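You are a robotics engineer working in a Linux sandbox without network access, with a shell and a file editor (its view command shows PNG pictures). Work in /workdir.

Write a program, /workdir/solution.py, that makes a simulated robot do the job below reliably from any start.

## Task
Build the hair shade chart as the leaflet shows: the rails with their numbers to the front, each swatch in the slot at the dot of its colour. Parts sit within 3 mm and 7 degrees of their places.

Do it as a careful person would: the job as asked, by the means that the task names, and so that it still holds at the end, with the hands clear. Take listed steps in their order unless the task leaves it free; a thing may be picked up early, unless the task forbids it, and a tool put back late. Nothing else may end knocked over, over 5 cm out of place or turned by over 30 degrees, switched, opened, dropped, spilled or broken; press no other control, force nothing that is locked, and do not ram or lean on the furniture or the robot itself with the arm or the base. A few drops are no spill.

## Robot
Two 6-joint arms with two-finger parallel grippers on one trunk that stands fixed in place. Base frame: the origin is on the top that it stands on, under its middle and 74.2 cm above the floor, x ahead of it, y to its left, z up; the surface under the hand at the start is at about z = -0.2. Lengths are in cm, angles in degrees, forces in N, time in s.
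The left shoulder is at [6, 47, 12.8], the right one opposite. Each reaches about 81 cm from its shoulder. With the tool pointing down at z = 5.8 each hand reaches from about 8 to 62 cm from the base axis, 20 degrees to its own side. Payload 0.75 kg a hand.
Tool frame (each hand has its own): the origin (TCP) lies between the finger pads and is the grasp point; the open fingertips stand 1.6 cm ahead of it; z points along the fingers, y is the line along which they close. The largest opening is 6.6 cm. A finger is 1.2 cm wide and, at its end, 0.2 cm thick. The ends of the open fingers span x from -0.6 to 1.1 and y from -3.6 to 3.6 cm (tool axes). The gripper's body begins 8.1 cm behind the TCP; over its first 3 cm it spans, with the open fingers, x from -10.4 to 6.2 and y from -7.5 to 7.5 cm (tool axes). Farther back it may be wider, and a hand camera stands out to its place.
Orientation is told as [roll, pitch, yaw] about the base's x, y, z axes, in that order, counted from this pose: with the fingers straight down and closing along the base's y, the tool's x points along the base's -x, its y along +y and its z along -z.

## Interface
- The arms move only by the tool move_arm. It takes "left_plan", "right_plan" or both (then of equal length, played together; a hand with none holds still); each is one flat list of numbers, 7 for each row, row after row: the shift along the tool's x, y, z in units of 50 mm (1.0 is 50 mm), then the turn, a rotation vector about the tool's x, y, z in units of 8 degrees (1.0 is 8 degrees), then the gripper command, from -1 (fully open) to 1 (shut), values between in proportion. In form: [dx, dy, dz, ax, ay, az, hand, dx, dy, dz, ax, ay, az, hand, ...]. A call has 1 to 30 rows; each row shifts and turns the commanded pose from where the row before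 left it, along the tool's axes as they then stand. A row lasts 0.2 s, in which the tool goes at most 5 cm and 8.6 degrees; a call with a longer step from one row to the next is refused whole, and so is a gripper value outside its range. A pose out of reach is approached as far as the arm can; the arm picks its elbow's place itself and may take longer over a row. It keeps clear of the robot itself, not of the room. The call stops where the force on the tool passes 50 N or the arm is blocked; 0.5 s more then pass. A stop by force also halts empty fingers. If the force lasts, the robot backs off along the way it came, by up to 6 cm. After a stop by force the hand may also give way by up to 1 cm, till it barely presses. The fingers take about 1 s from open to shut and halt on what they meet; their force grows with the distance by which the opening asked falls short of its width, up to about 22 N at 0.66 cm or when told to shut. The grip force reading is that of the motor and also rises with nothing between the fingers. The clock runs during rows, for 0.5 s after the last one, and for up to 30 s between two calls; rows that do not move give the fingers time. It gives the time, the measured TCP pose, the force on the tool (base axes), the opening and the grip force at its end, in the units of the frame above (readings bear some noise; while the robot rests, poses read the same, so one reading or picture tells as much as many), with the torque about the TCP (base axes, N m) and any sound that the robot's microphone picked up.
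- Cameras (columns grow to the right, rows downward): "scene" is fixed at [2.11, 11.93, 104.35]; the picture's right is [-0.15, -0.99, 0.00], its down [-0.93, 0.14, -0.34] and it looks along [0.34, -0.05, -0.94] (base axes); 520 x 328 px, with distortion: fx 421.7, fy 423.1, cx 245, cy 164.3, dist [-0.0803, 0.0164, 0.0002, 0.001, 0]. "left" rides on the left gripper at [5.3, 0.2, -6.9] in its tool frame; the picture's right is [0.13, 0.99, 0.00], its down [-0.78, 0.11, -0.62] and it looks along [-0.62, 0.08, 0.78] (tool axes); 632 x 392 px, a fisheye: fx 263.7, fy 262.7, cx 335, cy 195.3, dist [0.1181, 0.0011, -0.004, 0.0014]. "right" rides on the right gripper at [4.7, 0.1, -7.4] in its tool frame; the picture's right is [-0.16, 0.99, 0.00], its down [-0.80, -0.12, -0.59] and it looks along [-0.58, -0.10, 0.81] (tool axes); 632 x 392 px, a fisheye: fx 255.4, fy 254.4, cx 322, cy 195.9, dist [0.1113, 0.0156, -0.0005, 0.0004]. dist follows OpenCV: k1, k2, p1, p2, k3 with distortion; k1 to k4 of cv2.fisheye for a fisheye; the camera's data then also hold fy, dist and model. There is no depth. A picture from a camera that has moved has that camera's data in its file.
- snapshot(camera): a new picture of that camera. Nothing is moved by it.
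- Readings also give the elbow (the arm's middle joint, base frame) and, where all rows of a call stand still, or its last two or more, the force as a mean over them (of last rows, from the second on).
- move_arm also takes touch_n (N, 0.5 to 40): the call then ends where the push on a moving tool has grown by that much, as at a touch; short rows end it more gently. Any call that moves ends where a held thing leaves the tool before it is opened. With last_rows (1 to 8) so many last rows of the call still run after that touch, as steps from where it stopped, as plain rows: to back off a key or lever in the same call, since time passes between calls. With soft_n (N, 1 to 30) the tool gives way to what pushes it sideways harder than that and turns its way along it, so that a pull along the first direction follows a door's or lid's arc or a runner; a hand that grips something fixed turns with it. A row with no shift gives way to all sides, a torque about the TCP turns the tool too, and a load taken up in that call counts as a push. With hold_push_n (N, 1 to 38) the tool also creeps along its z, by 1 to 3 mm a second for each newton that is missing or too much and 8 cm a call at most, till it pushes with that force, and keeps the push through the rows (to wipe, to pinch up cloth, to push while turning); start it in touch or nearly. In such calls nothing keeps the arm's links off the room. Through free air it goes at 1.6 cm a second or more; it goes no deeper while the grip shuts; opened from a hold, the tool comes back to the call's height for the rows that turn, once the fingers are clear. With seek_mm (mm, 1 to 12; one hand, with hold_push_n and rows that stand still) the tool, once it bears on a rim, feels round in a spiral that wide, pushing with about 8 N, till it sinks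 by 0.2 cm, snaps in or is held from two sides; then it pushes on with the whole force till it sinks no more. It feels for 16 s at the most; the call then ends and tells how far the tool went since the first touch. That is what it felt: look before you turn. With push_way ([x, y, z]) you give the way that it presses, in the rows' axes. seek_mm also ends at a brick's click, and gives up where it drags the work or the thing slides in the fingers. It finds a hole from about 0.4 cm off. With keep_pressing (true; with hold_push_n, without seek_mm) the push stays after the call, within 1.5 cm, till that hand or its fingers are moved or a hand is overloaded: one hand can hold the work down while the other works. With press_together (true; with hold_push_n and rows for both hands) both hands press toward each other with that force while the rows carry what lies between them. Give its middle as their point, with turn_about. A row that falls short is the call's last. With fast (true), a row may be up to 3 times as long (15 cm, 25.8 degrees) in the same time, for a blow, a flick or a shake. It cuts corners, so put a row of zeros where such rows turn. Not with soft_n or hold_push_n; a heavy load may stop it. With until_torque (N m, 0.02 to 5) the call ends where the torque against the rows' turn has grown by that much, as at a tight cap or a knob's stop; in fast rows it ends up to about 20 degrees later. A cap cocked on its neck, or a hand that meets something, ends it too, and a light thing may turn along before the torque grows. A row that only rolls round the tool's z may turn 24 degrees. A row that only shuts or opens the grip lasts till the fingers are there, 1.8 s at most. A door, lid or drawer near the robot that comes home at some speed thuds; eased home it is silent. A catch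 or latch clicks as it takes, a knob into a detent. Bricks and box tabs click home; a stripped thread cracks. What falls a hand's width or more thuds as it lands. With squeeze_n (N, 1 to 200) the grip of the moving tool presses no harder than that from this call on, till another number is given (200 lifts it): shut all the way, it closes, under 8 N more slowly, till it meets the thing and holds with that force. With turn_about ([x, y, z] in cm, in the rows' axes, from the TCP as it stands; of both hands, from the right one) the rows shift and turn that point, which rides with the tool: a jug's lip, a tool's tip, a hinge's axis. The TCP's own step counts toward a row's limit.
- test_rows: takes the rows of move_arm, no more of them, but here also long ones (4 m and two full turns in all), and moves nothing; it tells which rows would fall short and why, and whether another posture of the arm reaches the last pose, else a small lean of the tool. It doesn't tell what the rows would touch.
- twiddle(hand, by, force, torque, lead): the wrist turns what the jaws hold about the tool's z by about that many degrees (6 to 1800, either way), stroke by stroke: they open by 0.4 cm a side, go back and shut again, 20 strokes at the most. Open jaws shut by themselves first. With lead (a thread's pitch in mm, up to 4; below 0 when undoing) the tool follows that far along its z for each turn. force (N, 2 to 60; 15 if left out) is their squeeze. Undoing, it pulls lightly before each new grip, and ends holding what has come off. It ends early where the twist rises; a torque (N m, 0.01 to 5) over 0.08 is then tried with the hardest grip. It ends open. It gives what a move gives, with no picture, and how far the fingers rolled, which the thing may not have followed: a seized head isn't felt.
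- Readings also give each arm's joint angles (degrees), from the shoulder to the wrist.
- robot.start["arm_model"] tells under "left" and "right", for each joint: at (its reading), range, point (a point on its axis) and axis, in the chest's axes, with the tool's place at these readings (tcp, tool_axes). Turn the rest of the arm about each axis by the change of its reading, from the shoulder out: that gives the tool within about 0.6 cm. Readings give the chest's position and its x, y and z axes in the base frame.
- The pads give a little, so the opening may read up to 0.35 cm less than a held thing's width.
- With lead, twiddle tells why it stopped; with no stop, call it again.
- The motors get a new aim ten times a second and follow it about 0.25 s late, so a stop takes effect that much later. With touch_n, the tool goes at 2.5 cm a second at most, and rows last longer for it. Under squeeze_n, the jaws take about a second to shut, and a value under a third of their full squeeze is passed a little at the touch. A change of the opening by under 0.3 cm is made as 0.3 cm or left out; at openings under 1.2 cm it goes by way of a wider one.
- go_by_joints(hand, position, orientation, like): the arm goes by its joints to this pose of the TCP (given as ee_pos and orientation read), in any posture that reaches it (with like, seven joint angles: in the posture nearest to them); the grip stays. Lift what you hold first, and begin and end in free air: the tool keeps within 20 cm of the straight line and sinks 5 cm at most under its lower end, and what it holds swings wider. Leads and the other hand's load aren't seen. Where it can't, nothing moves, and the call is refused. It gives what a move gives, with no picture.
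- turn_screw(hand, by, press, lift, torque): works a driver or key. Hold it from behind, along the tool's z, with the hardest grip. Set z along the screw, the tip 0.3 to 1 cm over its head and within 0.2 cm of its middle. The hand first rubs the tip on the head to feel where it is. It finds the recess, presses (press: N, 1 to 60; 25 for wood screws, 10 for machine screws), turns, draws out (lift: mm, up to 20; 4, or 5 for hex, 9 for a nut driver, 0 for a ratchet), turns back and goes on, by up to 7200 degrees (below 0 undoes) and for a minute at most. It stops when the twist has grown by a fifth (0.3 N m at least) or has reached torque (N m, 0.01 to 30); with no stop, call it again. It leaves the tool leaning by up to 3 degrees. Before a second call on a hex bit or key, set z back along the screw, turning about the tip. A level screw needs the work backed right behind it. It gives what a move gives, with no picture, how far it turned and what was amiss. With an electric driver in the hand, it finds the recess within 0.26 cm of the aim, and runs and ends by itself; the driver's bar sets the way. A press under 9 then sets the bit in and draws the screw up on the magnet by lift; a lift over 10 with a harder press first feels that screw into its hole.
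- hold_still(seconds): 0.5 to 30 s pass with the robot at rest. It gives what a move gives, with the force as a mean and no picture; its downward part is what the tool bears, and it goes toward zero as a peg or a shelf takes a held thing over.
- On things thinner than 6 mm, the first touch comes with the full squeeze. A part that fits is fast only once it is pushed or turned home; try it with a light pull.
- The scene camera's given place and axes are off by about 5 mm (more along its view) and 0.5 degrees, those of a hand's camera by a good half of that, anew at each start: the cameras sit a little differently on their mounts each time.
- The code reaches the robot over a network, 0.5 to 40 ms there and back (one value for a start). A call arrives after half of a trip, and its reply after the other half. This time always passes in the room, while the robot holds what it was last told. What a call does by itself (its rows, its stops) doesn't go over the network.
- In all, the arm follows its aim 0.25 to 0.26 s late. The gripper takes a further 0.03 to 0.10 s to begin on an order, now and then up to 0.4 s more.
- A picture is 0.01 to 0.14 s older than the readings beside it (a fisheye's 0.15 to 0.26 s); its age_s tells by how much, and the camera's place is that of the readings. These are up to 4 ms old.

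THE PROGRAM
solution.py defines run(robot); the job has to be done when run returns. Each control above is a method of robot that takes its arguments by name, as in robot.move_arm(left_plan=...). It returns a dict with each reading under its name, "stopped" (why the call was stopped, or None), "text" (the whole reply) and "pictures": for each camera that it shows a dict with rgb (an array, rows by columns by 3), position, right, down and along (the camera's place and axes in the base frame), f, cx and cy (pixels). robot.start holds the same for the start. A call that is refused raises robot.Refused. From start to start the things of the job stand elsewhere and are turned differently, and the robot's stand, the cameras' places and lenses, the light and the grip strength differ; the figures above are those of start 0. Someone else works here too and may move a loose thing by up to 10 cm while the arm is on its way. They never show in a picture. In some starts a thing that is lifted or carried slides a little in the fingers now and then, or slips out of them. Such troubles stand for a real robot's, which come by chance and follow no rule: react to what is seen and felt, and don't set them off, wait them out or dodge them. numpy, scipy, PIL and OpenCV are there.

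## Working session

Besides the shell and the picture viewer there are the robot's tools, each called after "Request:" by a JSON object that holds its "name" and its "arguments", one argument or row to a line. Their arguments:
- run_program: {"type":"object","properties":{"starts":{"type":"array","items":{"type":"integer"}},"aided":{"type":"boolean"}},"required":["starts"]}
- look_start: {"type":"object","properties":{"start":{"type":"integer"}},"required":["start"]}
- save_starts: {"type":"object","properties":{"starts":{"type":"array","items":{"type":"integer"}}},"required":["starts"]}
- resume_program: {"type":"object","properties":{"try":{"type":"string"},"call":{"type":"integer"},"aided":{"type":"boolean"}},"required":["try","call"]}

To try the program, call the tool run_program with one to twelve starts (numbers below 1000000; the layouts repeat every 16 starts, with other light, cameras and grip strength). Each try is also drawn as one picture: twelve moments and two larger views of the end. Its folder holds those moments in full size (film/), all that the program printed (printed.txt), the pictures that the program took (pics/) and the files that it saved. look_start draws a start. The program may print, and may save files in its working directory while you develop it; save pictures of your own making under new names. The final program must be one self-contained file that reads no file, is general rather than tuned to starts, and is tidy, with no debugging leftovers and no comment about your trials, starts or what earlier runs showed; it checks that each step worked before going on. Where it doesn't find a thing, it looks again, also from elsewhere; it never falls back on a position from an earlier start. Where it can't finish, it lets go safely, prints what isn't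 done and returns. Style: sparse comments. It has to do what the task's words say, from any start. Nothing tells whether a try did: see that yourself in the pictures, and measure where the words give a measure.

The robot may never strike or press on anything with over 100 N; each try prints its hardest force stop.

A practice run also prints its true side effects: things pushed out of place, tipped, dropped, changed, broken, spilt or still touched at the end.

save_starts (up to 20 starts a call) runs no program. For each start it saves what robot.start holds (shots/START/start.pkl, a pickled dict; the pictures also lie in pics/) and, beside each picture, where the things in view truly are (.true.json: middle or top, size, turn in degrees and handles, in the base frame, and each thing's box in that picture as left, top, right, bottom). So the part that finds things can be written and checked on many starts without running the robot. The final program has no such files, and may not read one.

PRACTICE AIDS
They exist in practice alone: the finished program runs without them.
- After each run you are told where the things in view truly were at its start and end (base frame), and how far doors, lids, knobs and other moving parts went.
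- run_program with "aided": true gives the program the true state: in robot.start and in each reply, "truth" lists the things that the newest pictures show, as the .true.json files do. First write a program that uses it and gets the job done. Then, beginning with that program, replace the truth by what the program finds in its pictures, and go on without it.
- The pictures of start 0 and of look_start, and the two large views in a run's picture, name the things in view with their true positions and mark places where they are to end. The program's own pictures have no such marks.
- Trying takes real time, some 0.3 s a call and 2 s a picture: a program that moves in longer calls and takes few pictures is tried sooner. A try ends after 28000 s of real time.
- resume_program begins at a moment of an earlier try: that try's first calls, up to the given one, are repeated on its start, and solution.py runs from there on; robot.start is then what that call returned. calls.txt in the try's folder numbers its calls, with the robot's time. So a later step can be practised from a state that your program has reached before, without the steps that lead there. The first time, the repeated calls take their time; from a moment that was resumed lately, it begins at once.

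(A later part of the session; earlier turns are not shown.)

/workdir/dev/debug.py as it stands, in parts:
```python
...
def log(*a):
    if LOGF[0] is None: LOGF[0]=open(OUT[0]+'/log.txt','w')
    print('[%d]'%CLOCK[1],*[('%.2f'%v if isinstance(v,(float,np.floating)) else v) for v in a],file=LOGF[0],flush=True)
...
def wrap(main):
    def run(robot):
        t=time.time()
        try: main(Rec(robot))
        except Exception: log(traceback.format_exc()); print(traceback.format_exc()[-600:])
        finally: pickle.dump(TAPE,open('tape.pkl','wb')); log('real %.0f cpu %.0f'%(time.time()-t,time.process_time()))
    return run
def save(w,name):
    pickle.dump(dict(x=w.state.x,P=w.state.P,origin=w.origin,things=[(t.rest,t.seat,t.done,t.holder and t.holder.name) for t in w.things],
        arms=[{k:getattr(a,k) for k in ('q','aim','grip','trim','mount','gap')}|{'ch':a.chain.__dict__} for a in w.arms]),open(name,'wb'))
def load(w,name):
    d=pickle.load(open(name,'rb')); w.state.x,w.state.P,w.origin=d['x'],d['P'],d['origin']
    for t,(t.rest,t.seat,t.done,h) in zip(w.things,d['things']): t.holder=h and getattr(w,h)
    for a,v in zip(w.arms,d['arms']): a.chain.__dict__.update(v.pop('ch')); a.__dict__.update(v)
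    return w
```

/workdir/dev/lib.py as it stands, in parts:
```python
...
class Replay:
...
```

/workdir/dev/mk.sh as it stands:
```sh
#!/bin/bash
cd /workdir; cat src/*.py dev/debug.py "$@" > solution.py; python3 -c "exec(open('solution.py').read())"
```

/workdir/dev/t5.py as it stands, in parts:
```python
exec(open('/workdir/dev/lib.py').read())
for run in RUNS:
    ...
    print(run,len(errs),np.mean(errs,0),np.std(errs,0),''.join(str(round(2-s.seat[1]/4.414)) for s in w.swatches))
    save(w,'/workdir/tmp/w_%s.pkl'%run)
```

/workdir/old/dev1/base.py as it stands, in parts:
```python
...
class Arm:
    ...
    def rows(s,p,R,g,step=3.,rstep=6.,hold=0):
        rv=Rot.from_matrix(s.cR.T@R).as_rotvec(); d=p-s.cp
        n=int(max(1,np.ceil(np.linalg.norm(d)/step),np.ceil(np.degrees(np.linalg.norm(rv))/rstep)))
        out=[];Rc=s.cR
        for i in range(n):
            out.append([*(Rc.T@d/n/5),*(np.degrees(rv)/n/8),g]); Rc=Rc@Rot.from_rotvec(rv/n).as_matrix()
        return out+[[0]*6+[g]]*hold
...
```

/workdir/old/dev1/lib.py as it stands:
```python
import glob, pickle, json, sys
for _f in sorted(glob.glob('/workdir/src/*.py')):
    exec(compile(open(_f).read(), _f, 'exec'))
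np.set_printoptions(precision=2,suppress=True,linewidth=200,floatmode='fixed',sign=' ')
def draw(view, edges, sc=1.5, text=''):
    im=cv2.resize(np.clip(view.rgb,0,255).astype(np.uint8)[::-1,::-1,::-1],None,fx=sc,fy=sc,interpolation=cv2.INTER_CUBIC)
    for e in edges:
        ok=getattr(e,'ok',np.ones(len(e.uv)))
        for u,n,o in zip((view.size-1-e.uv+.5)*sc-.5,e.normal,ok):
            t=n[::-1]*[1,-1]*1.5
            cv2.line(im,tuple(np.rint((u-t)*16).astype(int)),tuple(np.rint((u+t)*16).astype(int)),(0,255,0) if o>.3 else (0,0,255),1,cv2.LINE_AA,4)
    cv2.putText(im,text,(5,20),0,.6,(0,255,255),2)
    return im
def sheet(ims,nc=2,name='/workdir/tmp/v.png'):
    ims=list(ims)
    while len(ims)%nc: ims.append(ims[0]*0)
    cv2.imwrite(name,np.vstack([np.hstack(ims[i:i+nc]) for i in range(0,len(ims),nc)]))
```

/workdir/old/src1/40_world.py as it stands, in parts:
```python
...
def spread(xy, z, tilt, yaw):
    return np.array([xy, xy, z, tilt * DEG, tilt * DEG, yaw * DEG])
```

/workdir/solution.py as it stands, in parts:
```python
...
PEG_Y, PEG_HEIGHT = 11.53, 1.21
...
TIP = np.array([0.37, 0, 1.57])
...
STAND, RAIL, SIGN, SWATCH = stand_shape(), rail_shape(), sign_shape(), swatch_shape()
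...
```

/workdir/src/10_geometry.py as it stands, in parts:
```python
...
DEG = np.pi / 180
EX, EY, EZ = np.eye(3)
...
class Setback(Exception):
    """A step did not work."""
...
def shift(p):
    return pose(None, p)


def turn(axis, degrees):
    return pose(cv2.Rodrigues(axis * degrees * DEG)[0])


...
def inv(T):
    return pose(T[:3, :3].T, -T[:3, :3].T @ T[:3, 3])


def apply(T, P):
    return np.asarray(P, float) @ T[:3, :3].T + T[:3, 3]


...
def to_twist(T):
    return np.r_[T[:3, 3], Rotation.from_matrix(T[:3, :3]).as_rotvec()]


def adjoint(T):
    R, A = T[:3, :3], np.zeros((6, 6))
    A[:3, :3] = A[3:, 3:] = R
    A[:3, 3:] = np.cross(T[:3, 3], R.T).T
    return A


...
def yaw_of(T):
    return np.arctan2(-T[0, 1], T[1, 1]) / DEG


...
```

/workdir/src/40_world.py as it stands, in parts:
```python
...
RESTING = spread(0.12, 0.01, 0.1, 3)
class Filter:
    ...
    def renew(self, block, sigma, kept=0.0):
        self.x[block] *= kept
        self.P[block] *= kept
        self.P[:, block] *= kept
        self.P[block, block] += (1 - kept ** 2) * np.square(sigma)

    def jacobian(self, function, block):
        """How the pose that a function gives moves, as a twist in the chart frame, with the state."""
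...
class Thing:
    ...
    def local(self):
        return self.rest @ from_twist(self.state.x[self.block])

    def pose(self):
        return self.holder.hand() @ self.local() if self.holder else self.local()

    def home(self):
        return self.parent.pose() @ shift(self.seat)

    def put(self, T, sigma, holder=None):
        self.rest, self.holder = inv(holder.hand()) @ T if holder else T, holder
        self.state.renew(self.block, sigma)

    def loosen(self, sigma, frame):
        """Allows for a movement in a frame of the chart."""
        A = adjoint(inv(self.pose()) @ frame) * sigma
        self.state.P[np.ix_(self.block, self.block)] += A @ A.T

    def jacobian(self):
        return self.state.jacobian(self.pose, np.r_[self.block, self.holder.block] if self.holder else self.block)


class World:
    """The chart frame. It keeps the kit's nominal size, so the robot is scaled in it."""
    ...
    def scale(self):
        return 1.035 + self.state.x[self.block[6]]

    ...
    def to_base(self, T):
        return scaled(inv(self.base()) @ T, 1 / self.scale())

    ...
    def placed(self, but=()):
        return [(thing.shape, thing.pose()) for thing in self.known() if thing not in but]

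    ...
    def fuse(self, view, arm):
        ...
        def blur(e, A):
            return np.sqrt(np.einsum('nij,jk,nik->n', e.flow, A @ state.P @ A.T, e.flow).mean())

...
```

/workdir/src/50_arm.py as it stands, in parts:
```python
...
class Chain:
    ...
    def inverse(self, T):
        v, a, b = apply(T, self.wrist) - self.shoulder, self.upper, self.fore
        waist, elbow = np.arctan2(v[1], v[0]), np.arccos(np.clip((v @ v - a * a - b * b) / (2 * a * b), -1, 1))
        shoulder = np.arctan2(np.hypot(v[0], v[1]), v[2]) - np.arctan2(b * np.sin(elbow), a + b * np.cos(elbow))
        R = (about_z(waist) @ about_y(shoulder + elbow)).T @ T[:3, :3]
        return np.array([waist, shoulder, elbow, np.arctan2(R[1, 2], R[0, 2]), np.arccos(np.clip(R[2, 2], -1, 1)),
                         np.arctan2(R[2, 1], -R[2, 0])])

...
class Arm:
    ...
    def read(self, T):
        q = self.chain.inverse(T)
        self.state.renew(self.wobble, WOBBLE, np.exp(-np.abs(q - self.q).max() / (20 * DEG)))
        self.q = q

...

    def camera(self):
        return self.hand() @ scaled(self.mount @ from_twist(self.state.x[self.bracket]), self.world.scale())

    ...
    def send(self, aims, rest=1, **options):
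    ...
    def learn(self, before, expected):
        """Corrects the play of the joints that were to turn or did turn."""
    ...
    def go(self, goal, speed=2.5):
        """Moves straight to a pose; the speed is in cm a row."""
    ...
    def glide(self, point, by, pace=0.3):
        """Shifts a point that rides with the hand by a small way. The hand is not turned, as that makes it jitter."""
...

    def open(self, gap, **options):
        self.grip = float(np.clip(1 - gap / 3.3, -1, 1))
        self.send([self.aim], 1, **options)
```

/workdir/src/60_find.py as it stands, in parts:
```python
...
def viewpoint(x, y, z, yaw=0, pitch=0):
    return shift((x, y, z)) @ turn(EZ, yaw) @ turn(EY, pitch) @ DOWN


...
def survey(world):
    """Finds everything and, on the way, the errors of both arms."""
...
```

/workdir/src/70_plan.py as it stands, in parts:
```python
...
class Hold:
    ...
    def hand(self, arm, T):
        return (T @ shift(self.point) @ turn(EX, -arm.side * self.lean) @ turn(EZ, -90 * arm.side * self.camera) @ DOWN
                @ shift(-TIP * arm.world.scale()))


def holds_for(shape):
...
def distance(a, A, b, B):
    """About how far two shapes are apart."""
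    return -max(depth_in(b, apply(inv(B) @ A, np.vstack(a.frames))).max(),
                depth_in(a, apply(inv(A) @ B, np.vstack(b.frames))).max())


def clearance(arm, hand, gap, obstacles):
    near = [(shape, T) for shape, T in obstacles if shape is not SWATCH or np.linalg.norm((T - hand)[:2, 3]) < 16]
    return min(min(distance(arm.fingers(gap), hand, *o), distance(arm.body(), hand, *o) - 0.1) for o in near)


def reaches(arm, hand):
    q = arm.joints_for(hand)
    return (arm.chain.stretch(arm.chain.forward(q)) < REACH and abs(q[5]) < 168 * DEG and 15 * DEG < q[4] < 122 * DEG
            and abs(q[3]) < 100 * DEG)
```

```bash
cd /workdir && export OMP_NUM_THREADS=1 && sed -i "s/return np.sqrt(np.einsum('nij,jk,nik->n', e.flow, A @ state.P @ A.T, e.flow).mean())/return abs(np.einsum('nij,jk,nik->n', e.flow, A @ state.P @ A.T, e.flow).mean()) ** 0.5/" src/40_world.py && cat >> src/70_plan.py <<'E'


def way_out(arm, T, rise, top, slope):
    """Where a part passes as it leaves a pose: straight up, then up and toward the arm."""
    climb = max(top - T[2, 3] - rise, 0)
    return shift(rise * EZ) @ T, shift((rise + climb) * EZ + slope * climb * arm.side * EY) @ T


def best_way(arm, shape, hold, poses, obstacles):
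    """The best of some poses of a part, each with its cost, and the way out from it."""
    kind, best = KINDS[shape], (np.inf, None)
    for (cost, T), slope in product(poses, (0, 0.5, 1)):
        low, high = way_out(arm, T, kind.rise, kind.height, slope)
        if cost + slope / 4 >= best[0] or not (reaches(arm, hold.hand(arm, low)) and reaches(arm, hold.hand(arm, high))):
            continue
        passing = [low + t * (high - low) for t in (0, 0.25, 0.5, 1)]
        room = min(clearance(arm, hold.hand(arm, P), hold.width + hold.spare, obstacles) for P in [T, (T + low) / 2] + passing)
        room = min([room] + [distance(shape, P, *o) for P, o in product(passing[1:], obstacles) if slope])
        cost += slope / 4 + 30 * max(0, 0.45 - room) ** 2 + 30 * max(0, 0.05 - room)
        if cost < best[0]:
            best = cost, (T, low, high, room)
    return best


class Kind:
    """How a kind of part goes home: its lead points pass a rim one after the other while it is slightly slanted."""

    def __init__(self, leads, rim, pitch, rolls, rise, height):
        self.leads, self.rim, self.pitch, self.rolls, self.rise, self.height = np.array(leads), rim, pitch, rolls, rise, height


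KINDS = {SIGN: Kind([-10 * EY, 10 * EY], GROOVE_DEPTH, 1.8, (0,), 3.0, 9.3),
         RAIL: Kind([-PEG_Y * EY, PEG_Y * EY], PEG_HEIGHT, 1.2, (0, 5, 8, 11), 2.4, 9.0),
         SWATCH: Kind([0 * EY], SLOT_DEPTH, 0, (0, 3, 5, 7, 9), 2.2, 14.0)}


class Plan:
    def __init__(self, cost, arm=None, hold=None, source=None, target=None):
        self.cost, self.arm, self.hold, self.source, self.target = cost, arm, hold, source, target


def plan_carry(world, arm, thing, source, target):
    kind, obstacles, best = KINDS[thing.shape], world.placed([thing]), Plan(np.inf)
    targets = [(roll / 5, target @ shift(0.6 * EZ) @ turn(EY, -roll) @ turn(EX, kind.pitch)) for roll in kind.rolls]
    if thing.shape is SWATCH and abs(yaw_of(source)) > 90:
        source = source @ turn(EZ, 180)
    for hold in sorted(holds_for(thing.shape), key=lambda hold: hold.cost):
        if hold.cost >= best.cost:
            break
        cost, there = best_way(arm, thing.shape, hold, targets, obstacles)
        if hold.cost + cost < best.cost:
            more, here = best_way(arm, thing.shape, hold, [(0, source)], obstacles)
            if hold.cost + cost + more < best.cost:
                best = Plan(hold.cost + cost + more, arm, hold, here, there)
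    return best
E
cat >> dev/debug.py <<'E'
def pstr(p):
    if p.hold is None: return 'none'
    h=p.hold
    return '%s c%.1f %s w%.1f sp%.1f lean %d cam %d room %.2f %.2f roll %.0f dy %.0f'%(p.arm.name,p.cost,h.point,h.width,h.spare,h.lean,h.camera,p.source[3],p.target[3],-p.target[0][0,2]/DEG,(p.target[2]-p.target[0])[1,3])
E
cat > dev/t6.py <<'E'
exec(open('/workdir/dev/lib.py').read())
for run in sys.argv[1:]:
    w=load(World(Replay(run)),'/workdir/tmp/w_%s.pkl'%run)
    print(run,w.to_base(np.eye(4))[:3,3],yaw_of(w.to_base(np.eye(4))))
    for t in [w.sign]+w.rails+sum(w.rows[::-1],[]):
        t0=time.process_time()
        p=plan_carry(w,w.right if t.shape is SWATCH else w.left,t,t.pose(),t.home())
        print('%-8s'%t.name.split()[0],pstr(p),'%.1fs'%(time.process_time()-t0))
        t.put(t.home(),RESTING)
E
python3 dev/t6.py 008_start0 008_start3 009_start5
```

```text
008_start0 [ 34.38  10.91   0.61] 6.188768886271621
header   left c-0.2 [ 0.00  0.00  8.70] w0.5 sp2.0 lean 0 cam 1 room 4.21 7.73 roll -0 dy 0 0.0s
natural  left c0.5 [-1.05  0.00  0.85] w1.7 sp0.6 lean 0 cam 1 room 0.73 1.39 roll -0 dy 0 1.1s
warm     left c0.5 [-1.05  0.00  0.85] w1.7 sp0.6 lean 0 cam 1 room 3.08 1.39 roll -0 dy 0 1.1s
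cool     left c1.5 [-1.05  0.00  0.85] w1.7 sp0.6 lean 0 cam 1 room 7.55 0.48 roll 5 dy 0 2.6s
purple   none 0.1s
blue     right c319.0 [ 0.00  0.00  2.10] w1.2 sp1.0 lean 40 cam -1 room -1.89 -0.98 roll 9 dy -3 0.4s
teal     right c3.3 [ 0.00  0.00  4.60] w1.2 sp1.0 lean 32 cam 1 room 0.74 0.46 roll 9 dy -3 3.0s
green    right c1.6 [ 0.00  0.00  2.10] w1.2 sp1.0 lean 18 cam 1 room 0.88 0.35 roll 9 dy -3 3.2s
grey     right c1.3 [ 0.00  0.00  2.10] w1.2 sp1.0 lean 10 cam 1 room 0.91 0.35 roll 9 dy -3 4.5s
red      right c5.1 [ 0.00  0.00  2.10] w1.2 sp1.0 lean 40 cam -1 room 0.66 0.30 roll 9 dy -4 0.3s
orange   right c1.7 [ 0.00  0.00  2.10] w1.2 sp1.0 lean 32 cam 1 room 0.73 0.86 roll 7 dy -4 1.1s
yellow   right c0.5 [ 0.00  0.00  2.10] w1.2 sp1.0 lean 25 cam 1 room 0.48 0.78 roll 3 dy -4 0.5s
pink     right c0.2 [ 0.00  0.00  2.10] w1.2 sp1.0 lean 10 cam 1 room 0.96 0.98 roll 5 dy -4 0.6s
cream    right c-0.3 [ 0.00  0.00  2.10] w1.2 sp1.0 lean 10 cam 1 room 0.93 0.82 roll 3 dy 0 0.4s
black    right c1.9 [ 0.00  0.00  4.60] w1.2 sp1.0 lean 40 cam 1 room 0.51 0.61 roll -0 dy -5 1.4s
brown    right c0.3 [ 0.00  0.00  2.10] w1.2 sp1.0 lean 32 cam 1 room 0.71 0.50 roll -0 dy -5 0.2s
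gold     right c-0.4 [ 0.00  0.00  2.10] w1.2 sp1.0 lean 18 cam 1 room 0.71 0.56 roll -0 dy -5 0.2s
beige    right c-0.8 [ 0.00  0.00  2.10] w1.2 sp1.0 lean 10 cam 1 room 0.93 0.56 roll -0 dy -5 0.1s
white    right c-0.9 [ 0.00  0.00  2.10] w1.2 sp1.0 lean 10 cam 1 room 0.98 0.56 roll -0 dy 0 0.1s
008_start3 [32.01 -2.10 -0.26] 12.62017956104305
header   left c0.4 [ 0.00  0.00  8.70] w0.5 sp2.0 lean 18 cam 1 room 5.31 6.69 roll 0 dy 0 0.0s
natural  left c0.5 [-1.05  0.00  0.85] w1.7 sp0.6 lean 0 cam 1 room 1.09 1.39 roll 0 dy 0 0.9s
warm     left c0.5 [-1.05  0.00  0.85] w1.7 sp0.6 lean 0 cam 1 room 3.09 1.38 roll 0 dy 0 0.8s
cool     left c1.4 [-1.05 -0.07  0.94] w1.7 sp0.6 lean 6 cam 1 room 9.10 0.35 roll 0 dy 0 2.3s
purple   right c1.4 [ 0.00  0.00  2.10] w1.2 sp0.6 lean 10 cam 1 room 0.93 0.40 roll 9 dy -3 4.0s
blue     right c1.3 [ 0.00  0.00  2.10] w1.2 sp0.6 lean 10 cam 1 room 0.95 0.41 roll 9 dy 0 5.6s
teal     right c1.3 [ 0.00  0.00  2.10] w1.2 sp0.6 lean 10 cam 1 room 0.84 0.41 roll 9 dy 0 7.4s
green    right c1.9 [ 0.00  0.00  2.10] w1.2 sp0.6 lean 18 cam 1 room 0.53 0.37 roll 9 dy 0 13.8s
grey     right c1.3 [ 0.00  0.00  2.10] w1.2 sp0.6 lean 10 cam 1 room 0.92 0.44 roll 9 dy 0 9.1s
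red      right c-0.3 [ 0.00  0.00  2.10] w1.2 sp1.0 lean 10 cam 1 room 0.92 0.54 roll 3 dy 0 0.4s
orange   right c-0.3 [ 0.00  0.00  2.10] w1.2 sp1.0 lean 10 cam 1 room 0.95 0.54 roll 3 dy 0 0.5s
yellow   right c-0.3 [ 0.00  0.00  2.10] w1.2 sp1.0 lean 10 cam 1 room 0.93 0.54 roll 3 dy 0 0.6s
pink     right c-0.3 [ 0.00  0.00  2.10] w1.2 sp1.0 lean 10 cam 1 room 0.98 0.54 roll 3 dy 0 0.7s
cream    right c-0.5 [ 0.00  0.00  2.10] w1.2 sp1.0 lean 18 cam 1 room 0.87 0.40 roll 0 dy 0 0.4s
black    right c-0.9 [ 0.00  0.00  2.10] w1.2 sp1.0 lean 10 cam 1 room 0.92 0.43 roll 0 dy 0 0.1s
brown    right c-0.9 [ 0.00  0.00  2.10] w1.2 sp1.0 lean 10 cam 1 room 0.92 0.43 roll 0 dy 0 0.1s
gold     right c-0.9 [ 0.00  0.00  2.10] w1.2 sp1.0 lean 10 cam 1 room 0.95 0.43 roll 0 dy 0 0.1s
beige    right c-0.9 [ 0.00  0.00  2.10] w1.2 sp1.0 lean 10 cam 1 room 0.94 0.43 roll 0 dy 0 0.1s
white    right c-0.9 [ 0.00  0.00  2.10] w1.2 sp1.0 lean 10 cam 1 room 0.98 0.50 roll 0 dy 0 0.1s
009_start5 [ 34.62   4.72   0.06] -5.006758455017105
header   left c0.4 [ 0.00  0.00  8.70] w0.5 sp2.0 lean 18 cam 1 room 5.30 6.69 roll 0 dy 0 0.0s
natural  left c0.5 [-1.05  0.00  0.85] w1.7 sp0.6 lean 0 cam 1 room 1.71 1.39 roll 0 dy 0 1.1s
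warm     left c0.5 [-1.05  0.00  0.85] w1.7 sp0.6 lean 0 cam 1 room 1.71 1.39 roll 0 dy 0 1.1s
cool     left c1.5 [-1.05  0.00  0.85] w1.7 sp0.6 lean 0 cam 1 room 7.54 0.48 roll 5 dy 0 2.5s
purple   right c5.6 [ 0.00  0.00  4.60] w1.2 sp1.0 lean 40 cam 1 room 0.21 0.38 roll 9 dy -3 3.0s
blue     right c2.4 [ 0.00  0.00  2.10] w1.2 sp0.6 lean 25 cam 1 room 0.35 0.45 roll 9 dy -3 4.4s
teal     right c1.3 [ 0.00  0.00  2.10] w1.2 sp1.0 lean 10 cam 1 room 0.96 0.34 roll 9 dy -3 4.1s
green    right c1.5 [ 0.00  0.00  2.10] w1.2 sp1.0 lean 18 cam 1 room 0.78 0.35 roll 9 dy 0 8.3s
grey     right c1.2 [ 0.00  0.00  2.10] w1.2 sp1.0 lean 10 cam 1 room 0.93 0.35 roll 9 dy 0 7.7s
red      right c51.4 [ 0.00  0.00  4.60] w1.2 sp1.0 lean 32 cam 1 room -0.56 0.91 roll 3 dy -4 5.3s
orange   right c0.2 [ 0.00  0.00  2.10] w1.2 sp1.0 lean 18 cam 1 room 0.61 0.73 roll 3 dy -4 0.5s
yellow   right c-0.2 [ 0.00  0.00  2.10] w1.2 sp1.0 lean 10 cam 1 room 0.94 0.82 roll 3 dy -4 0.4s
pink     right c-0.3 [ 0.00  0.00  2.10] w1.2 sp1.0 lean 10 cam 1 room 0.99 0.82 roll 3 dy 0 0.6s
cream    right c-0.3 [ 0.00  0.00  2.10] w1.2 sp1.0 lean 10 cam 1 room 0.94 0.82 roll 3 dy 0 0.6s
black    right c-0.1 [ 0.00  0.00  2.10] w1.2 sp1.0 lean 25 cam 1 room 0.76 0.56 roll 0 dy -5 0.1s
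brown    right c-0.4 [ 0.00  0.00  2.10] w1.2 sp1.0 lean 18 cam 1 room 0.89 0.56 roll 0 dy -5 0.2s
gold     right c-0.9 [ 0.00  0.00  2.10] w1.2 sp1.0 lean 10 cam 1 room 0.92 0.56 roll 0 dy 0 0.1s
beige    right c-0.9 [ 0.00  0.00  2.10] w1.2 sp1.0 lean 10 cam 1 room 0.92 0.56 roll 0 dy 0 0.1s
white    right c-0.9 [ 0.00  0.00  2.10] w1.2 sp1.0 lean 10 cam 1 room 0.92 0.56 roll 0 dy 0 0.1s
```

```bash
cd /workdir && export OMP_NUM_THREADS=1 && python3 - <<'E'
s=open('src/40_world.py').read()
a=s.index("    def put(self, T"); b=s.index("    def loosen")
s=s[:a]+'''    def put(self, T, sigma):
        self.rest, self.holder = T, None
        self.state.renew(self.block, sigma)

    def pass_to(self, holder):
        T, before, F = self.pose(), self.jacobian(), np.eye(len(self.state.x))
        self.rest, self.holder = inv(holder.hand()) @ T if holder else T, holder
        F[self.block] += adjoint(inv(T)) @ (before - self.jacobian())
        self.state.P = F @ self.state.P @ F.T

'''+s[b:]
open('src/40_world.py','w').write(s)
s=open('src/50_arm.py').read()
s=s.replace('''    def camera(self):''','''    def tips(self):
        return self.hand() @ shift(TIP * self.world.scale())

    def camera(self):''')
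a=s.index("    def open(self")
s=s[:a]+'''    def set_gap(self, gap):
        """Sets the opening that the next rows ask for."""
        self.grip = float(np.clip(1 - gap / self.world.scale() / 3.3, -1, 1))

    def open(self, gap):
        self.set_gap(gap)
        self.send([self.aim])
'''
open('src/50_arm.py','w').write(s)
E
cat > src/80_job.py <<'E'


# ---------------------------------------------------------------- the job

NUDGED = spread(0.15, 0.02, 1.5, 3)
SETTLED = np.array([0.03, 0.02, 0.03, 0.7 * DEG, 1.5 * DEG, 0.7 * DEG])


def park(arm):
    arm.go(viewpoint(-6, 33 * arm.side, 20, -70 * arm.side))


def raised(arm, hand, height):
    return shift(max(0, height - apply(hand, TIP)[2]) * EZ) @ hand


def steer(arm, point, goal, step=2.0):
    """Brings a point that rides with the hand to a goal; point is a function that tells where it is."""
    start = point()
    n = int(np.linalg.norm(goal - start) / step) + 1
    for i in range(n):
        arm.learn(*arm.glide(point(), start + (goal - start) * (i + 1) / n - point()))


def take(world, plan, thing):
    arm, hold, kind = plan.arm, plan.hold, KINDS[thing.shape]
    T, low, high, _ = plan.source
    flip = inv(thing.pose()) @ T
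    top = np.vstack(thing.shape.frames)[:, 2].max() - hold.point[2]
    arm.set_gap(5)
    arm.go(raised(arm, hold.hand(arm, high), 15))
    world.look(arm)
    log('pre', thing.match, thing.seen, to_twist(inv(T) @ thing.pose() @ flip)[:3])
    arm.set_gap(hold.width + hold.spare)
    arm.go(hold.hand(arm, shift((top + 1.5) * EZ) @ thing.pose() @ flip))
    world.look(arm)
    log('pre', thing.match, thing.seen, to_twist(inv(T) @ thing.pose() @ flip)[:3], 'gap', arm.gap)
    if thing.match < 0.5:
        raise Setback('it has been moved')
    for height in (top + 0.4, 0.6 * min(top, 1.5), 0):
        goal = apply(thing.pose() @ flip, hold.point) + height * EZ
        steer(arm, lambda: arm.tips()[:3, 3], goal)
        log('down', arm.tips()[:3, 3] - goal, arm.force)
    log('rel', rel(arm, hold, thing.pose() @ flip))
    arm.open(0)
    thing.loosen(NUDGED, thing.pose())
    world.look(arm)
    thing.pass_to(arm)
    log('shut', arm.gap * world.scale(), thing.match, rel(arm, hold, thing.pose() @ flip))
    steer(arm, lambda: thing.pose()[:3, 3], thing.pose()[:3, 3] + kind.rise * EZ, 1.2)
    thing.loosen(SETTLED, arm.tips())
    world.look(arm)
    log('lift', arm.gap * world.scale(), thing.match, rel(arm, hold, thing.pose() @ flip))
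    bring(thing, high @ inv(flip))
    return flip


def rel(arm, hold, T):
    """The thing at its grip point against where the hold would have it."""
    x = to_twist(inv(arm.hand() @ inv(hold.hand(arm, np.eye(4))) @ shift(hold.point)) @ T @ shift(hold.point))
    return np.r_[x[:3], x[3:] / DEG]


def bring(thing, T, speed=2.5):
    thing.holder.go(T @ inv(thing.local()), speed)


def place(world, plan, thing, flip):
    arm, hold, kind = plan.arm, plan.hold, KINDS[thing.shape]
    T, low, high = (P @ inv(flip) for P in plan.target[:3])
    other = world.other(arm)

    def look(a, tag):
        world.look(a)
        log(tag, a.name, arm.gap * world.scale(), thing.match, rel(arm, hold, thing.pose() @ flip))

    if thing.shape is RAIL:
        for R in (thing.pose()[:3, :3], high[:3, :3]):
            bring(thing, pose(R, (-2, 27, kind.height)))
    bring(thing, high)
    thing.loosen(SETTLED, arm.tips())
    look(arm, 'high')
    bring(thing, low)
    thing.loosen(SETTLED / 2, arm.tips())
    look(arm, 'low')
    if thing.shape is not SWATCH:
        for stop in ((T[0, 3] - 9, -19, 11, 50, -20), (T[0, 3] - 2, -22, 11, 80, -25)):
            other.go(viewpoint(*stop))
            look(other, 'observe')
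    for _ in range(4):
        amiss = to_twist(inv(low) @ thing.pose())
        log('amiss', amiss[:3], amiss[3:] / DEG)
        if (np.abs(amiss[3:]) / DEG < ((1.5, 1.5, 1.2) if thing.shape is SWATCH else (0.6, 1.5, 0.2))).all():
            break
        bring(thing, low)
    look(arm, 'low')
    lead = kind.leads[0]
    for height in (0.55, 0.3, 0.12, -0.15, -0.45, -0.75, -1.05, -1.35):
        goal = apply(thing.home(), lead) + (kind.rim + height) * EZ
        steer(arm, lambda: apply(thing.pose(), lead), goal)
        log('step', height, *[apply(thing.pose(), l) - apply(thing.home(), l) - kind.rim * EZ for l in kind.leads], arm.force, (arm.chain.inverse(arm.aim) - arm.q) / DEG)
        if height in (0.3, -0.45, -1.05):
            if height < 0: thing.loosen(SETTLED / 2, arm.tips())
            look(arm, 'in')
        if thing.pose()[2, 3] < T[2, 3] + 0.1 and plan.target[3] < 0.7 or apply(thing.pose(), lead)[2] > goal[2] + 0.5:
            break
    arm.open(hold.width + hold.spare)
    thing.pass_to(None)
    thing.put(thing.home() @ inv(flip), spread(0.05, 0.3, 1.5, 1))
    world.look(arm)
    log('released', thing.match, to_twist(inv(thing.home()) @ thing.pose() @ flip) / [1, 1, 1, DEG, DEG, DEG])
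    steer(arm, lambda: arm.tips()[:3, 3], arm.tips()[:3, 3] + 1.8 * EZ, 1.2)
    arm.go(hold.hand(arm, high @ flip))
    arm.set_gap(5)
    arm.go(raised(arm, arm.hand(), 18))
    for a in (arm, other)[:1 + (thing.shape is not SWATCH)]:
        world.look(a)
        log('placed', thing.match, to_twist(inv(thing.home()) @ thing.pose() @ flip) / [1, 1, 1, DEG, DEG, DEG])
E
cat > dev/x1.py <<'E'
def main(robot):
    w=World(robot); survey(w); park(w.right)
    save(w,'w%d.pkl'%CLOCK[1])
    for t in [w.sign]+w.rails:
        p=plan_carry(w,w.left,t,t.pose(),t.home()); log('=====',t.name,pstr(p))
        place(w,p,t,take(w,p,t)); save(w,'w%d.pkl'%CLOCK[1])
run=wrap(main)
E
dev/mk.sh dev/x1.py
```

```text
(no output)
```

Request:
{"name": "run_program", "arguments": {
  "starts": [1,3,5],
  "aided": true
}}

```text
start 1: the program ran to its end; ended at 319 s after 204 calls; force stops 0; side effects: none; picture: runs/010_start1/film.png
truly, at the start (base frame, cm): header sign middle [43.7, 38.6, 5.3], turned 96.0 degrees; natural shade rail middle [37.5, 38.1, 0.9], turned 106.0 degrees; hair swatch middle [37.5, -18.3, 3.5], turned 96.0 degrees; hair swatch middle [29.7, -23.7, 3.5], turned -84.0 degrees; hair swatch middle [40.5, -25.5, 3.5], turned -110.0 degrees; hair swatch middle [28.8, -14.4, 3.5], turned -84.0 degrees; hair swatch middle [45.2, -12.8, 3.5], turned 96.0 degrees; warm shade rail middle [30.4, 37.5, 0.9], turned 98.0 degrees; hair swatch middle [48.6, -25.6, 3.5], turned 89.0 degrees; hair swatch middle [37.9, -22.9, 3.5], turned -84.0 degrees; hair swatch middle [29.2, -19.0, 3.5], turned -84.0 degrees; hair swatch middle [30.1, -28.3, 3.5], turned -84.0 degrees; hair swatch middle [36.6, -9.0, 3.5], turned 96.0 degrees; cool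 shade rail middle [22.4, 36.6, 0.9], turned -84.0 degrees; hair swatch middle [46.1, -22.1, 3.5], turned -84.0 degrees; hair swatch middle [28.3, -9.8, 3.5], turned -84.0 degrees
truly, at the end (base frame, cm): header sign middle [42.9, 9.7, 11.2], turned 96.0 degrees; natural shade rail middle [29.7, 9.0, 2.2], turned -85.0 degrees; hair swatch middle [37.5, -18.3, 3.5], turned 96.0 degrees; hair swatch middle [29.7, -23.7, 3.5], turned -84.0 degrees; hair swatch middle [40.5, -25.5, 3.5], turned -110.0 degrees; hair swatch middle [28.8, -14.4, 3.5], turned -84.0 degrees; hair swatch middle [45.2, -12.8, 3.5], turned 96.0 degrees; warm shade rail middle [34.5, 9.3, 4.2], turned -84.0 degrees; hair swatch middle [48.6, -25.6, 3.5], turned 89.0 degrees; hair swatch middle [37.9, -22.9, 3.5], turned -84.0 degrees; hair swatch middle [29.2, -19.1, 3.5], turned -84.0 degrees; hair swatch middle [30.1, -28.3, 3.5], turned -84.0 degrees; hair swatch middle [36.6, -9.0, 3.5], turned 96.0 degrees; cool shade rail middle [39.3, 9.8, 6.1], turned -85.0 degrees; hair swatch middle [46.1, -22.1, 3.5], turned -84.0 degrees; hair swatch middle [28.3, -9.8, 3.5], turned -84.0 degrees

start 3: the program ran to its end; ended at 278 s after 178 calls; force stops 0; side effects: shade cool is still touched; picture: runs/010_start3/film.png
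truly, at the start (base frame, cm): header sign middle [36.7, 26.9, 5.1], turned 102.0 degrees; natural shade rail middle [31.2, 24.8, 0.9], turned 93.0 degrees; hair swatch middle [37.3, -28.6, 3.4], turned 102.0 degrees; hair swatch middle [30.4, -34.7, 3.4], turned -78.0 degrees; hair swatch middle [35.3, -19.8, 3.4], turned 102.0 degrees; hair swatch middle [28.5, -25.9, 3.4], turned -78.0 degrees; hair swatch middle [39.2, -37.5, 3.4], turned 102.0 degrees; warm shade rail middle [22.9, 23.8, 0.9], turned 102.0 degrees; hair swatch middle [44.7, -36.0, 3.4], turned 108.0 degrees; hair swatch middle [44.1, -22.5, 3.4], turned -78.0 degrees; hair swatch middle [29.4, -30.3, 3.4], turned -78.0 degrees; hair swatch middle [31.4, -39.2, 3.4], turned -78.0 degrees; hair swatch middle [46.1, -31.3, 3.4], turned -79.0 degrees; cool shade rail middle [16.4, 22.4, 0.9], turned -78.0 degrees; hair swatch middle [36.3, -24.2, 3.4], turned 102.0 degrees; hair swatch middle [27.5, -21.5, 3.4], turned -78.0 degrees
truly, at the end (base frame, cm): header sign middle [39.1, -0.7, 10.0], turned 102.0 degrees; natural shade rail middle [26.6, -3.3, 2.2], turned -78.0 degrees; hair swatch middle [37.3, -28.6, 3.4], turned 102.0 degrees; hair swatch middle [30.4, -34.8, 3.4], turned -78.0 degrees; hair swatch middle [35.3, -19.8, 3.4], turned 102.0 degrees; hair swatch middle [28.5, -25.9, 3.4], turned -78.0 degrees; hair swatch middle [39.2, -37.5, 3.4], turned 102.0 degrees; warm shade rail middle [31.3, -2.4, 4.1], turned -78.0 degrees; hair swatch middle [44.7, -36.0, 3.4], turned 108.0 degrees; hair swatch middle [44.1, -22.5, 3.4], turned -78.0 degrees; hair swatch middle [29.4, -30.3, 3.4], turned -78.0 degrees; hair swatch middle [31.4, -39.2, 3.4], turned -78.0 degrees; hair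 swatch middle [46.1, -31.3, 3.4], turned -79.0 degrees; cool shade rail middle [16.4, 22.4, 0.9], turned -78.0 degrees; hair swatch middle [36.3, -24.2, 3.4], turned 102.0 degrees; hair swatch middle [27.5, -21.5, 3.4], turned -78.0 degrees
 main(Rec(robot))
         ~~~~^^^^^^^^^^^^
  File "solution.py", line 1311, in main
    place(w,p,t,take(w,p,t)); save(w,'w%d.pkl'%CLOCK[1])
                ~~~~^^^^^^^
  File "solution.py", line 1177, in take
    arm.open(0)
    ~~~~~~~~^^^
  File "solution.py", line 801, in open
    self.send([self.aim])
    ~~~~~~~~~^^^^^^^^^^^^
  File "solution.py", line 749, in send
    raise Setback(f"the {self.name} arm was stopped ({reply['stopped']})")
<run_path>.Setback: the left arm was stopped (stopped in row 2 (left hand): the held thing left the tool; the commanded pose is now the measured one)

start 5: the program ran to its end; ended at 295 s after 200 calls; force stops 0; side effects: none; picture: runs/010_start5/film.png
truly, at the start (base frame, cm): header sign middle [49.8, 32.1, 5.6], turned 85.0 degrees; natural shade rail middle [41.8, 31.1, 1.1], turned -93.0 degrees; hair swatch middle [40.0, -33.9, 3.8], turned -95.0 degrees; hair swatch middle [23.7, -27.6, 3.8], turned -95.0 degrees; hair swatch middle [33.4, -14.2, 3.8], turned -93.0 degrees; hair swatch middle [24.6, -18.1, 3.8], turned -95.0 degrees; hair swatch middle [41.4, -19.7, 3.8], turned 85.0 degrees; warm shade rail middle [35.0, 33.5, 1.1], turned -95.0 degrees; hair swatch middle [40.9, -24.4, 3.8], turned -95.0 degrees; hair swatch middle [38.2, -27.2, 3.8], turned -103.0 degrees; hair swatch middle [24.1, -22.8, 3.8], turned -95.0 degrees; hair swatch middle [23.2, -32.3, 3.8], turned -95.0 degrees; hair swatch middle [32.1, -28.4, 3.8], turned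 -101.0 degrees; cool shade rail middle [28.1, 34.2, 1.1], turned -95.0 degrees; hair swatch middle [33.0, -18.9, 3.8], turned -95.0 degrees; hair swatch middle [25.0, -13.4, 3.8], turned -95.0 degrees
truly, at the end (base frame, cm): header sign middle [43.4, 3.2, 11.7], turned 84.0 degrees; natural shade rail middle [30.3, 5.0, 3.3], turned -97.0 degrees; hair swatch middle [40.0, -33.9, 3.8], turned -95.0 degrees; hair swatch middle [23.7, -27.6, 3.8], turned -95.0 degrees; hair swatch middle [33.4, -14.2, 3.8], turned -93.0 degrees; hair swatch middle [24.6, -18.1, 3.8], turned -95.0 degrees; hair swatch middle [41.4, -19.7, 3.8], turned 85.0 degrees; warm shade rail middle [35.2, 4.5, 5.2], turned -97.0 degrees; hair swatch middle [40.9, -24.5, 3.8], turned -95.0 degrees; hair swatch middle [38.2, -27.2, 3.8], turned -103.0 degrees; hair swatch middle [24.1, -22.9, 3.8], turned -95.0 degrees; hair swatch middle [23.2, -32.3, 3.8], turned -95.0 degrees; hair swatch middle [32.1, -28.4, 3.8], turned -101.0 degrees; cool shade rail middle [39.9, 4.1, 7.2], turned -96.0 degrees; hair swatch middle [33.0, -18.9, 3.8], turned -95.0 degrees; hair swatch middle [25.0, -13.4, 3.8], turned -95.0 degrees
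```

```bash
cd /workdir && grep -v ' look ' runs/010_start1/log.txt | head -75
```

```text
[32] ===== header sign left c-0.2 [ 0.00  0.00  8.70] w0.5 sp2.0 lean 0 cam 1 room 4.90 7.73 roll -0 dy 0
[34] pre 0.89 71.99 [-0.03 -0.08  0.00]
[36] pre 0.90 70.78 [-0.04 -0.12  0.00] gap 2.40
[37] down [ 0.18 -0.07 -0.05] [-3.70 -0.10 -0.60]
[38] down [-0.11  0.01 -0.05] [ 1.00 -0.60  1.30]
[39] down [ 0.13 -0.02  0.04] [-0.70  0.20  0.00]
[39] rel [-0.13  0.02 -0.04 -0.10 -0.26  0.27]
[41] shut 0.38 0.78 [ 0.00  0.04  0.11 -0.38 -0.12  0.10]
[45] lift 0.38 0.86 [-0.00  0.04  0.10 -0.23 -0.09 -0.06]
[48] high left 0.38 0.85 [-0.00  0.02  0.10  0.17  0.10 -0.11]
[50] low left 0.38 0.85 [-0.00  0.01  0.09  0.39  0.10 -0.12]
[52] observe right 0.38 0.82 [-0.00  0.31  0.06 -0.15  0.13 -0.43]
[54] observe right 0.38 0.80 [ 0.01  0.35  0.02  0.30  0.08 -0.07]
[54] amiss [ 0.04  0.35 -0.09] [ 0.30 -0.00  0.11]
[55] low left 0.38 0.88 [ 0.01  0.35  0.01  0.31  0.13 -0.07]
[56] step 0.55 [-0.02  0.06  0.46] [-0.06  0.05  1.18] [ 5.50 -4.90  1.40] [-0.30 -2.17 -0.04 -0.10 -0.33 -0.05]
[57] step 0.30 [-0.04  0.10  0.36] [-0.07  0.09  1.09] [ 3.00 -3.60  1.10] [ 0.16 -1.90 -0.26 -0.12 -0.36  0.41]
[58] in left 0.38 0.88 [ 0.01  0.35  0.01  0.31  0.15 -0.07]
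[59] step 0.12 [ 0.05 -0.02  0.10] [ 0.02 -0.03  0.79] [ 4.90 -4.70  0.70] [-0.29 -2.01 -0.05 -0.11 -0.33 -0.04]
[60] step -0.15 [ 0.03 -0.09 -0.03] [ 0.01 -0.10  0.65] [ 4.50 -4.70  1.20] [-0.23 -2.17  0.24 -0.11 -0.46  0.02]
[61] step -0.45 [ 0.01 -0.09 -0.04] [-0.01 -0.10  0.54] [ 5.00 -4.60  3.20] [-0.23 -1.82  0.20 -0.07 -0.41  0.03]
[62] in left 0.38 0.89 [ 0.01  0.35  0.01  0.34  0.19 -0.07]
[63] step -0.75 [ 0.05 -0.07 -0.09] [ 0.08 -0.07  0.36] [ 3.80 -3.60  5.50] [ 0.28 -1.28  0.07 -0.07 -0.31  0.45]
[65] released 0.81 [-0.06 -0.01  0.09 -2.09  0.93  0.20]
[70] placed 0.89 [-0.08 -0.01  0.42 -2.30  0.73  0.28]
[71] placed 0.62 [ 0.01 -0.04  0.53 -2.07  0.25  0.16]
[71] ===== natural rail left c0.5 [-1.05  0.00  0.85] w1.7 sp0.6 lean 0 cam 1 room 1.23 1.39 roll -0 dy 0
[74] pre 0.93 205.51 [-0.00 -0.00 -0.00]
[76] pre 0.86 196.81 [-0.01 -0.00  0.00] gap 2.18
[77] down [ 0.12  0.03  0.08] [-1.10 -0.90  0.90]
[78] down [-0.08  0.08 -0.14] [ 1.30  0.40  1.00]
[79] down [ 0.12 -0.06 -0.07] [-3.00  1.10  0.30]
[79] rel [ 0.11 -0.08  0.07  0.20  0.72  0.18]
[81] shut 1.60 0.80 [ 0.01 -0.10  0.10  0.21  1.16 -0.03]
[85] lift 1.60 0.74 [ 0.01 -0.10  0.11  0.24  1.19 -0.00]
[91] high left 1.60 0.79 [ 0.00 -0.09  0.12  0.32  1.11 -0.02]
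[93] low left 1.60 0.79 [ 0.00 -0.09  0.13  0.33  1.16 -0.02]
[95] observe right 1.60 0.76 [ 0.00 -0.10  0.13  0.34  0.98 -0.01]
[97] observe right 1.60 0.74 [ 0.00 -0.10  0.13  0.33  1.07  0.01]
[97] amiss [-0.11 -0.06  0.03] [ 0.05 -0.07  0.05]
[98] low left 1.60 0.80 [ 0.00 -0.10  0.13  0.34  1.09 -0.00]
[99] step 0.55 [-0.11  0.01  0.62] [-0.10  0.00  1.36] [-1.40  2.20 -0.90] [ 0.34 -0.29 -0.83  0.01 -0.15  0.37]
[100] step 0.30 [ 0.00 -0.00  0.29] [ 0.01 -0.02  1.06] [-1.10  2.20 -1.00] [ 0.34 -0.37 -0.86 -0.04 -0.14  0.38]
[101] in left 1.60 0.80 [ 0.00 -0.10  0.13  0.34  1.11 -0.01]
[102] step 0.12 [-0.01 -0.03  0.20] [-0.04 -0.04  1.01] [-1.00  3.60 -0.40] [-0.28 -0.31 -1.16 -0.07  0.01 -0.12]
[103] step -0.15 [ 0.06 -0.06 -0.06] [ 0.08 -0.07  0.59] [ 1.60 -4.40  4.80] [ 0.32 -0.93  0.30 -0.11 -0.38  0.40]
[104] step -0.45 [ 0.06 -0.05 -0.06] [ 0.08 -0.06  0.59] [-2.60  4.10  4.20] [ 0.23  0.09 -0.95 -0.10 -0.15  0.31]
[105] in left 1.60 0.80 [ 0.00 -0.10  0.14 -0.91  0.98 -0.19]
[107] released 0.85 [-0.03  0.05  0.13  0.14  0.56 -0.04]
[112] placed 0.94 [-0.02  0.04  0.11  0.09  0.58 -0.08]
[113] placed 0.78 [-0.02  0.03  0.09  0.03  0.66 -0.08]
[113] ===== warm rail left c0.5 [-1.05  0.00  0.85] w1.7 sp0.6 lean 0 cam 1 room 3.97 1.39 roll -0 dy 0
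[116] pre 0.98 204.31 [-0.00 -0.00  0.00]
[118] pre 0.95 197.63 [-0.01 -0.00  0.00] gap 2.24
[119] down [ 0.06 -0.02 -0.03] [-2.40  0.40  0.20]
[120] down [-0.10 -0.02 -0.06] [ 0.20 -0.10  0.90]
[121] down [-0.00 -0.03  0.03] [-3.20  0.40  0.20]
[121] rel [-0.01 -0.03 -0.03  0.43  1.10  0.24]
[123] shut 1.60 0.89 [ 0.01 -0.03  0.04  0.38  1.68  0.34]
[127] lift 1.60 0.86 [ 0.00 -0.02  0.06  0.45  1.73  0.34]
[133] high left 1.60 0.86 [ 0.00 -0.02  0.06  0.47  1.63  0.21]
[135] low left 1.60 0.86 [ 0.00 -0.02  0.06  0.48  1.64  0.20]
[137] observe right 1.60 0.76 [ 0.01 -0.02  0.05  0.42  1.58  0.18]
[139] observe right 1.60 0.77 [ 0.00 -0.03  0.05  0.43  1.62  0.20]
[139] amiss [-0.09  0.06 -0.48] [ 0.16  0.03 -0.20]
[140] amiss [-0.08  0.01 -0.16] [ 0.10  0.11 -0.09]
[141] low left 1.60 0.86 [ 0.01 -0.02  0.05  0.44  1.58  0.18]
[142] step 0.55 [-0.08 -0.04  0.44] [-0.17 -0.04  0.64] [ 2.40 -2.90 -1.10] [-0.14 -1.83 -0.01  0.04 -0.13 -0.18]
[143] step 0.30 [-0.09  0.05  0.12] [-0.12  0.05  0.28] [ 2.20 -3.80 -1.60] [ 0.45 -1.63 -0.27 -0.04  0.06  0.34]
[144] in left 1.60 0.86 [ 0.00 -0.02  0.06  0.44  1.57  0.17]
[145] step 0.12 [-0.01  0.01  0.12] [-0.03  0.01  0.17] [ 1.80 -2.90 -0.70] [ 0.39 -1.24 -0.29  0.03  0.01  0.25]
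[146] step -0.15 [-0.06  0.07 -0.26] [-0.03  0.07 -0.30] [ 0.60 -0.30 -0.10] [ 0.03 -0.88 -0.38 -0.01  0.02 -0.18]
[147] step -0.45 [-0.02 -0.03 -0.47] [-0.02 -0.03 -0.67] [ 1.10  0.00  0.30] [-0.14 -0.43 -0.20  0.03 -0.17 -0.26]
[148] in left 1.60 0.87 [ 0.00 -0.02  0.06  0.46  1.52  0.12]
[149] step -0.75 [-0.02 -0.04 -0.74] [-0.05 -0.04 -0.90] [-0.30  0.90  0.80] [-0.21 -0.24 -0.63 -0.03 -0.02 -0.20]
```

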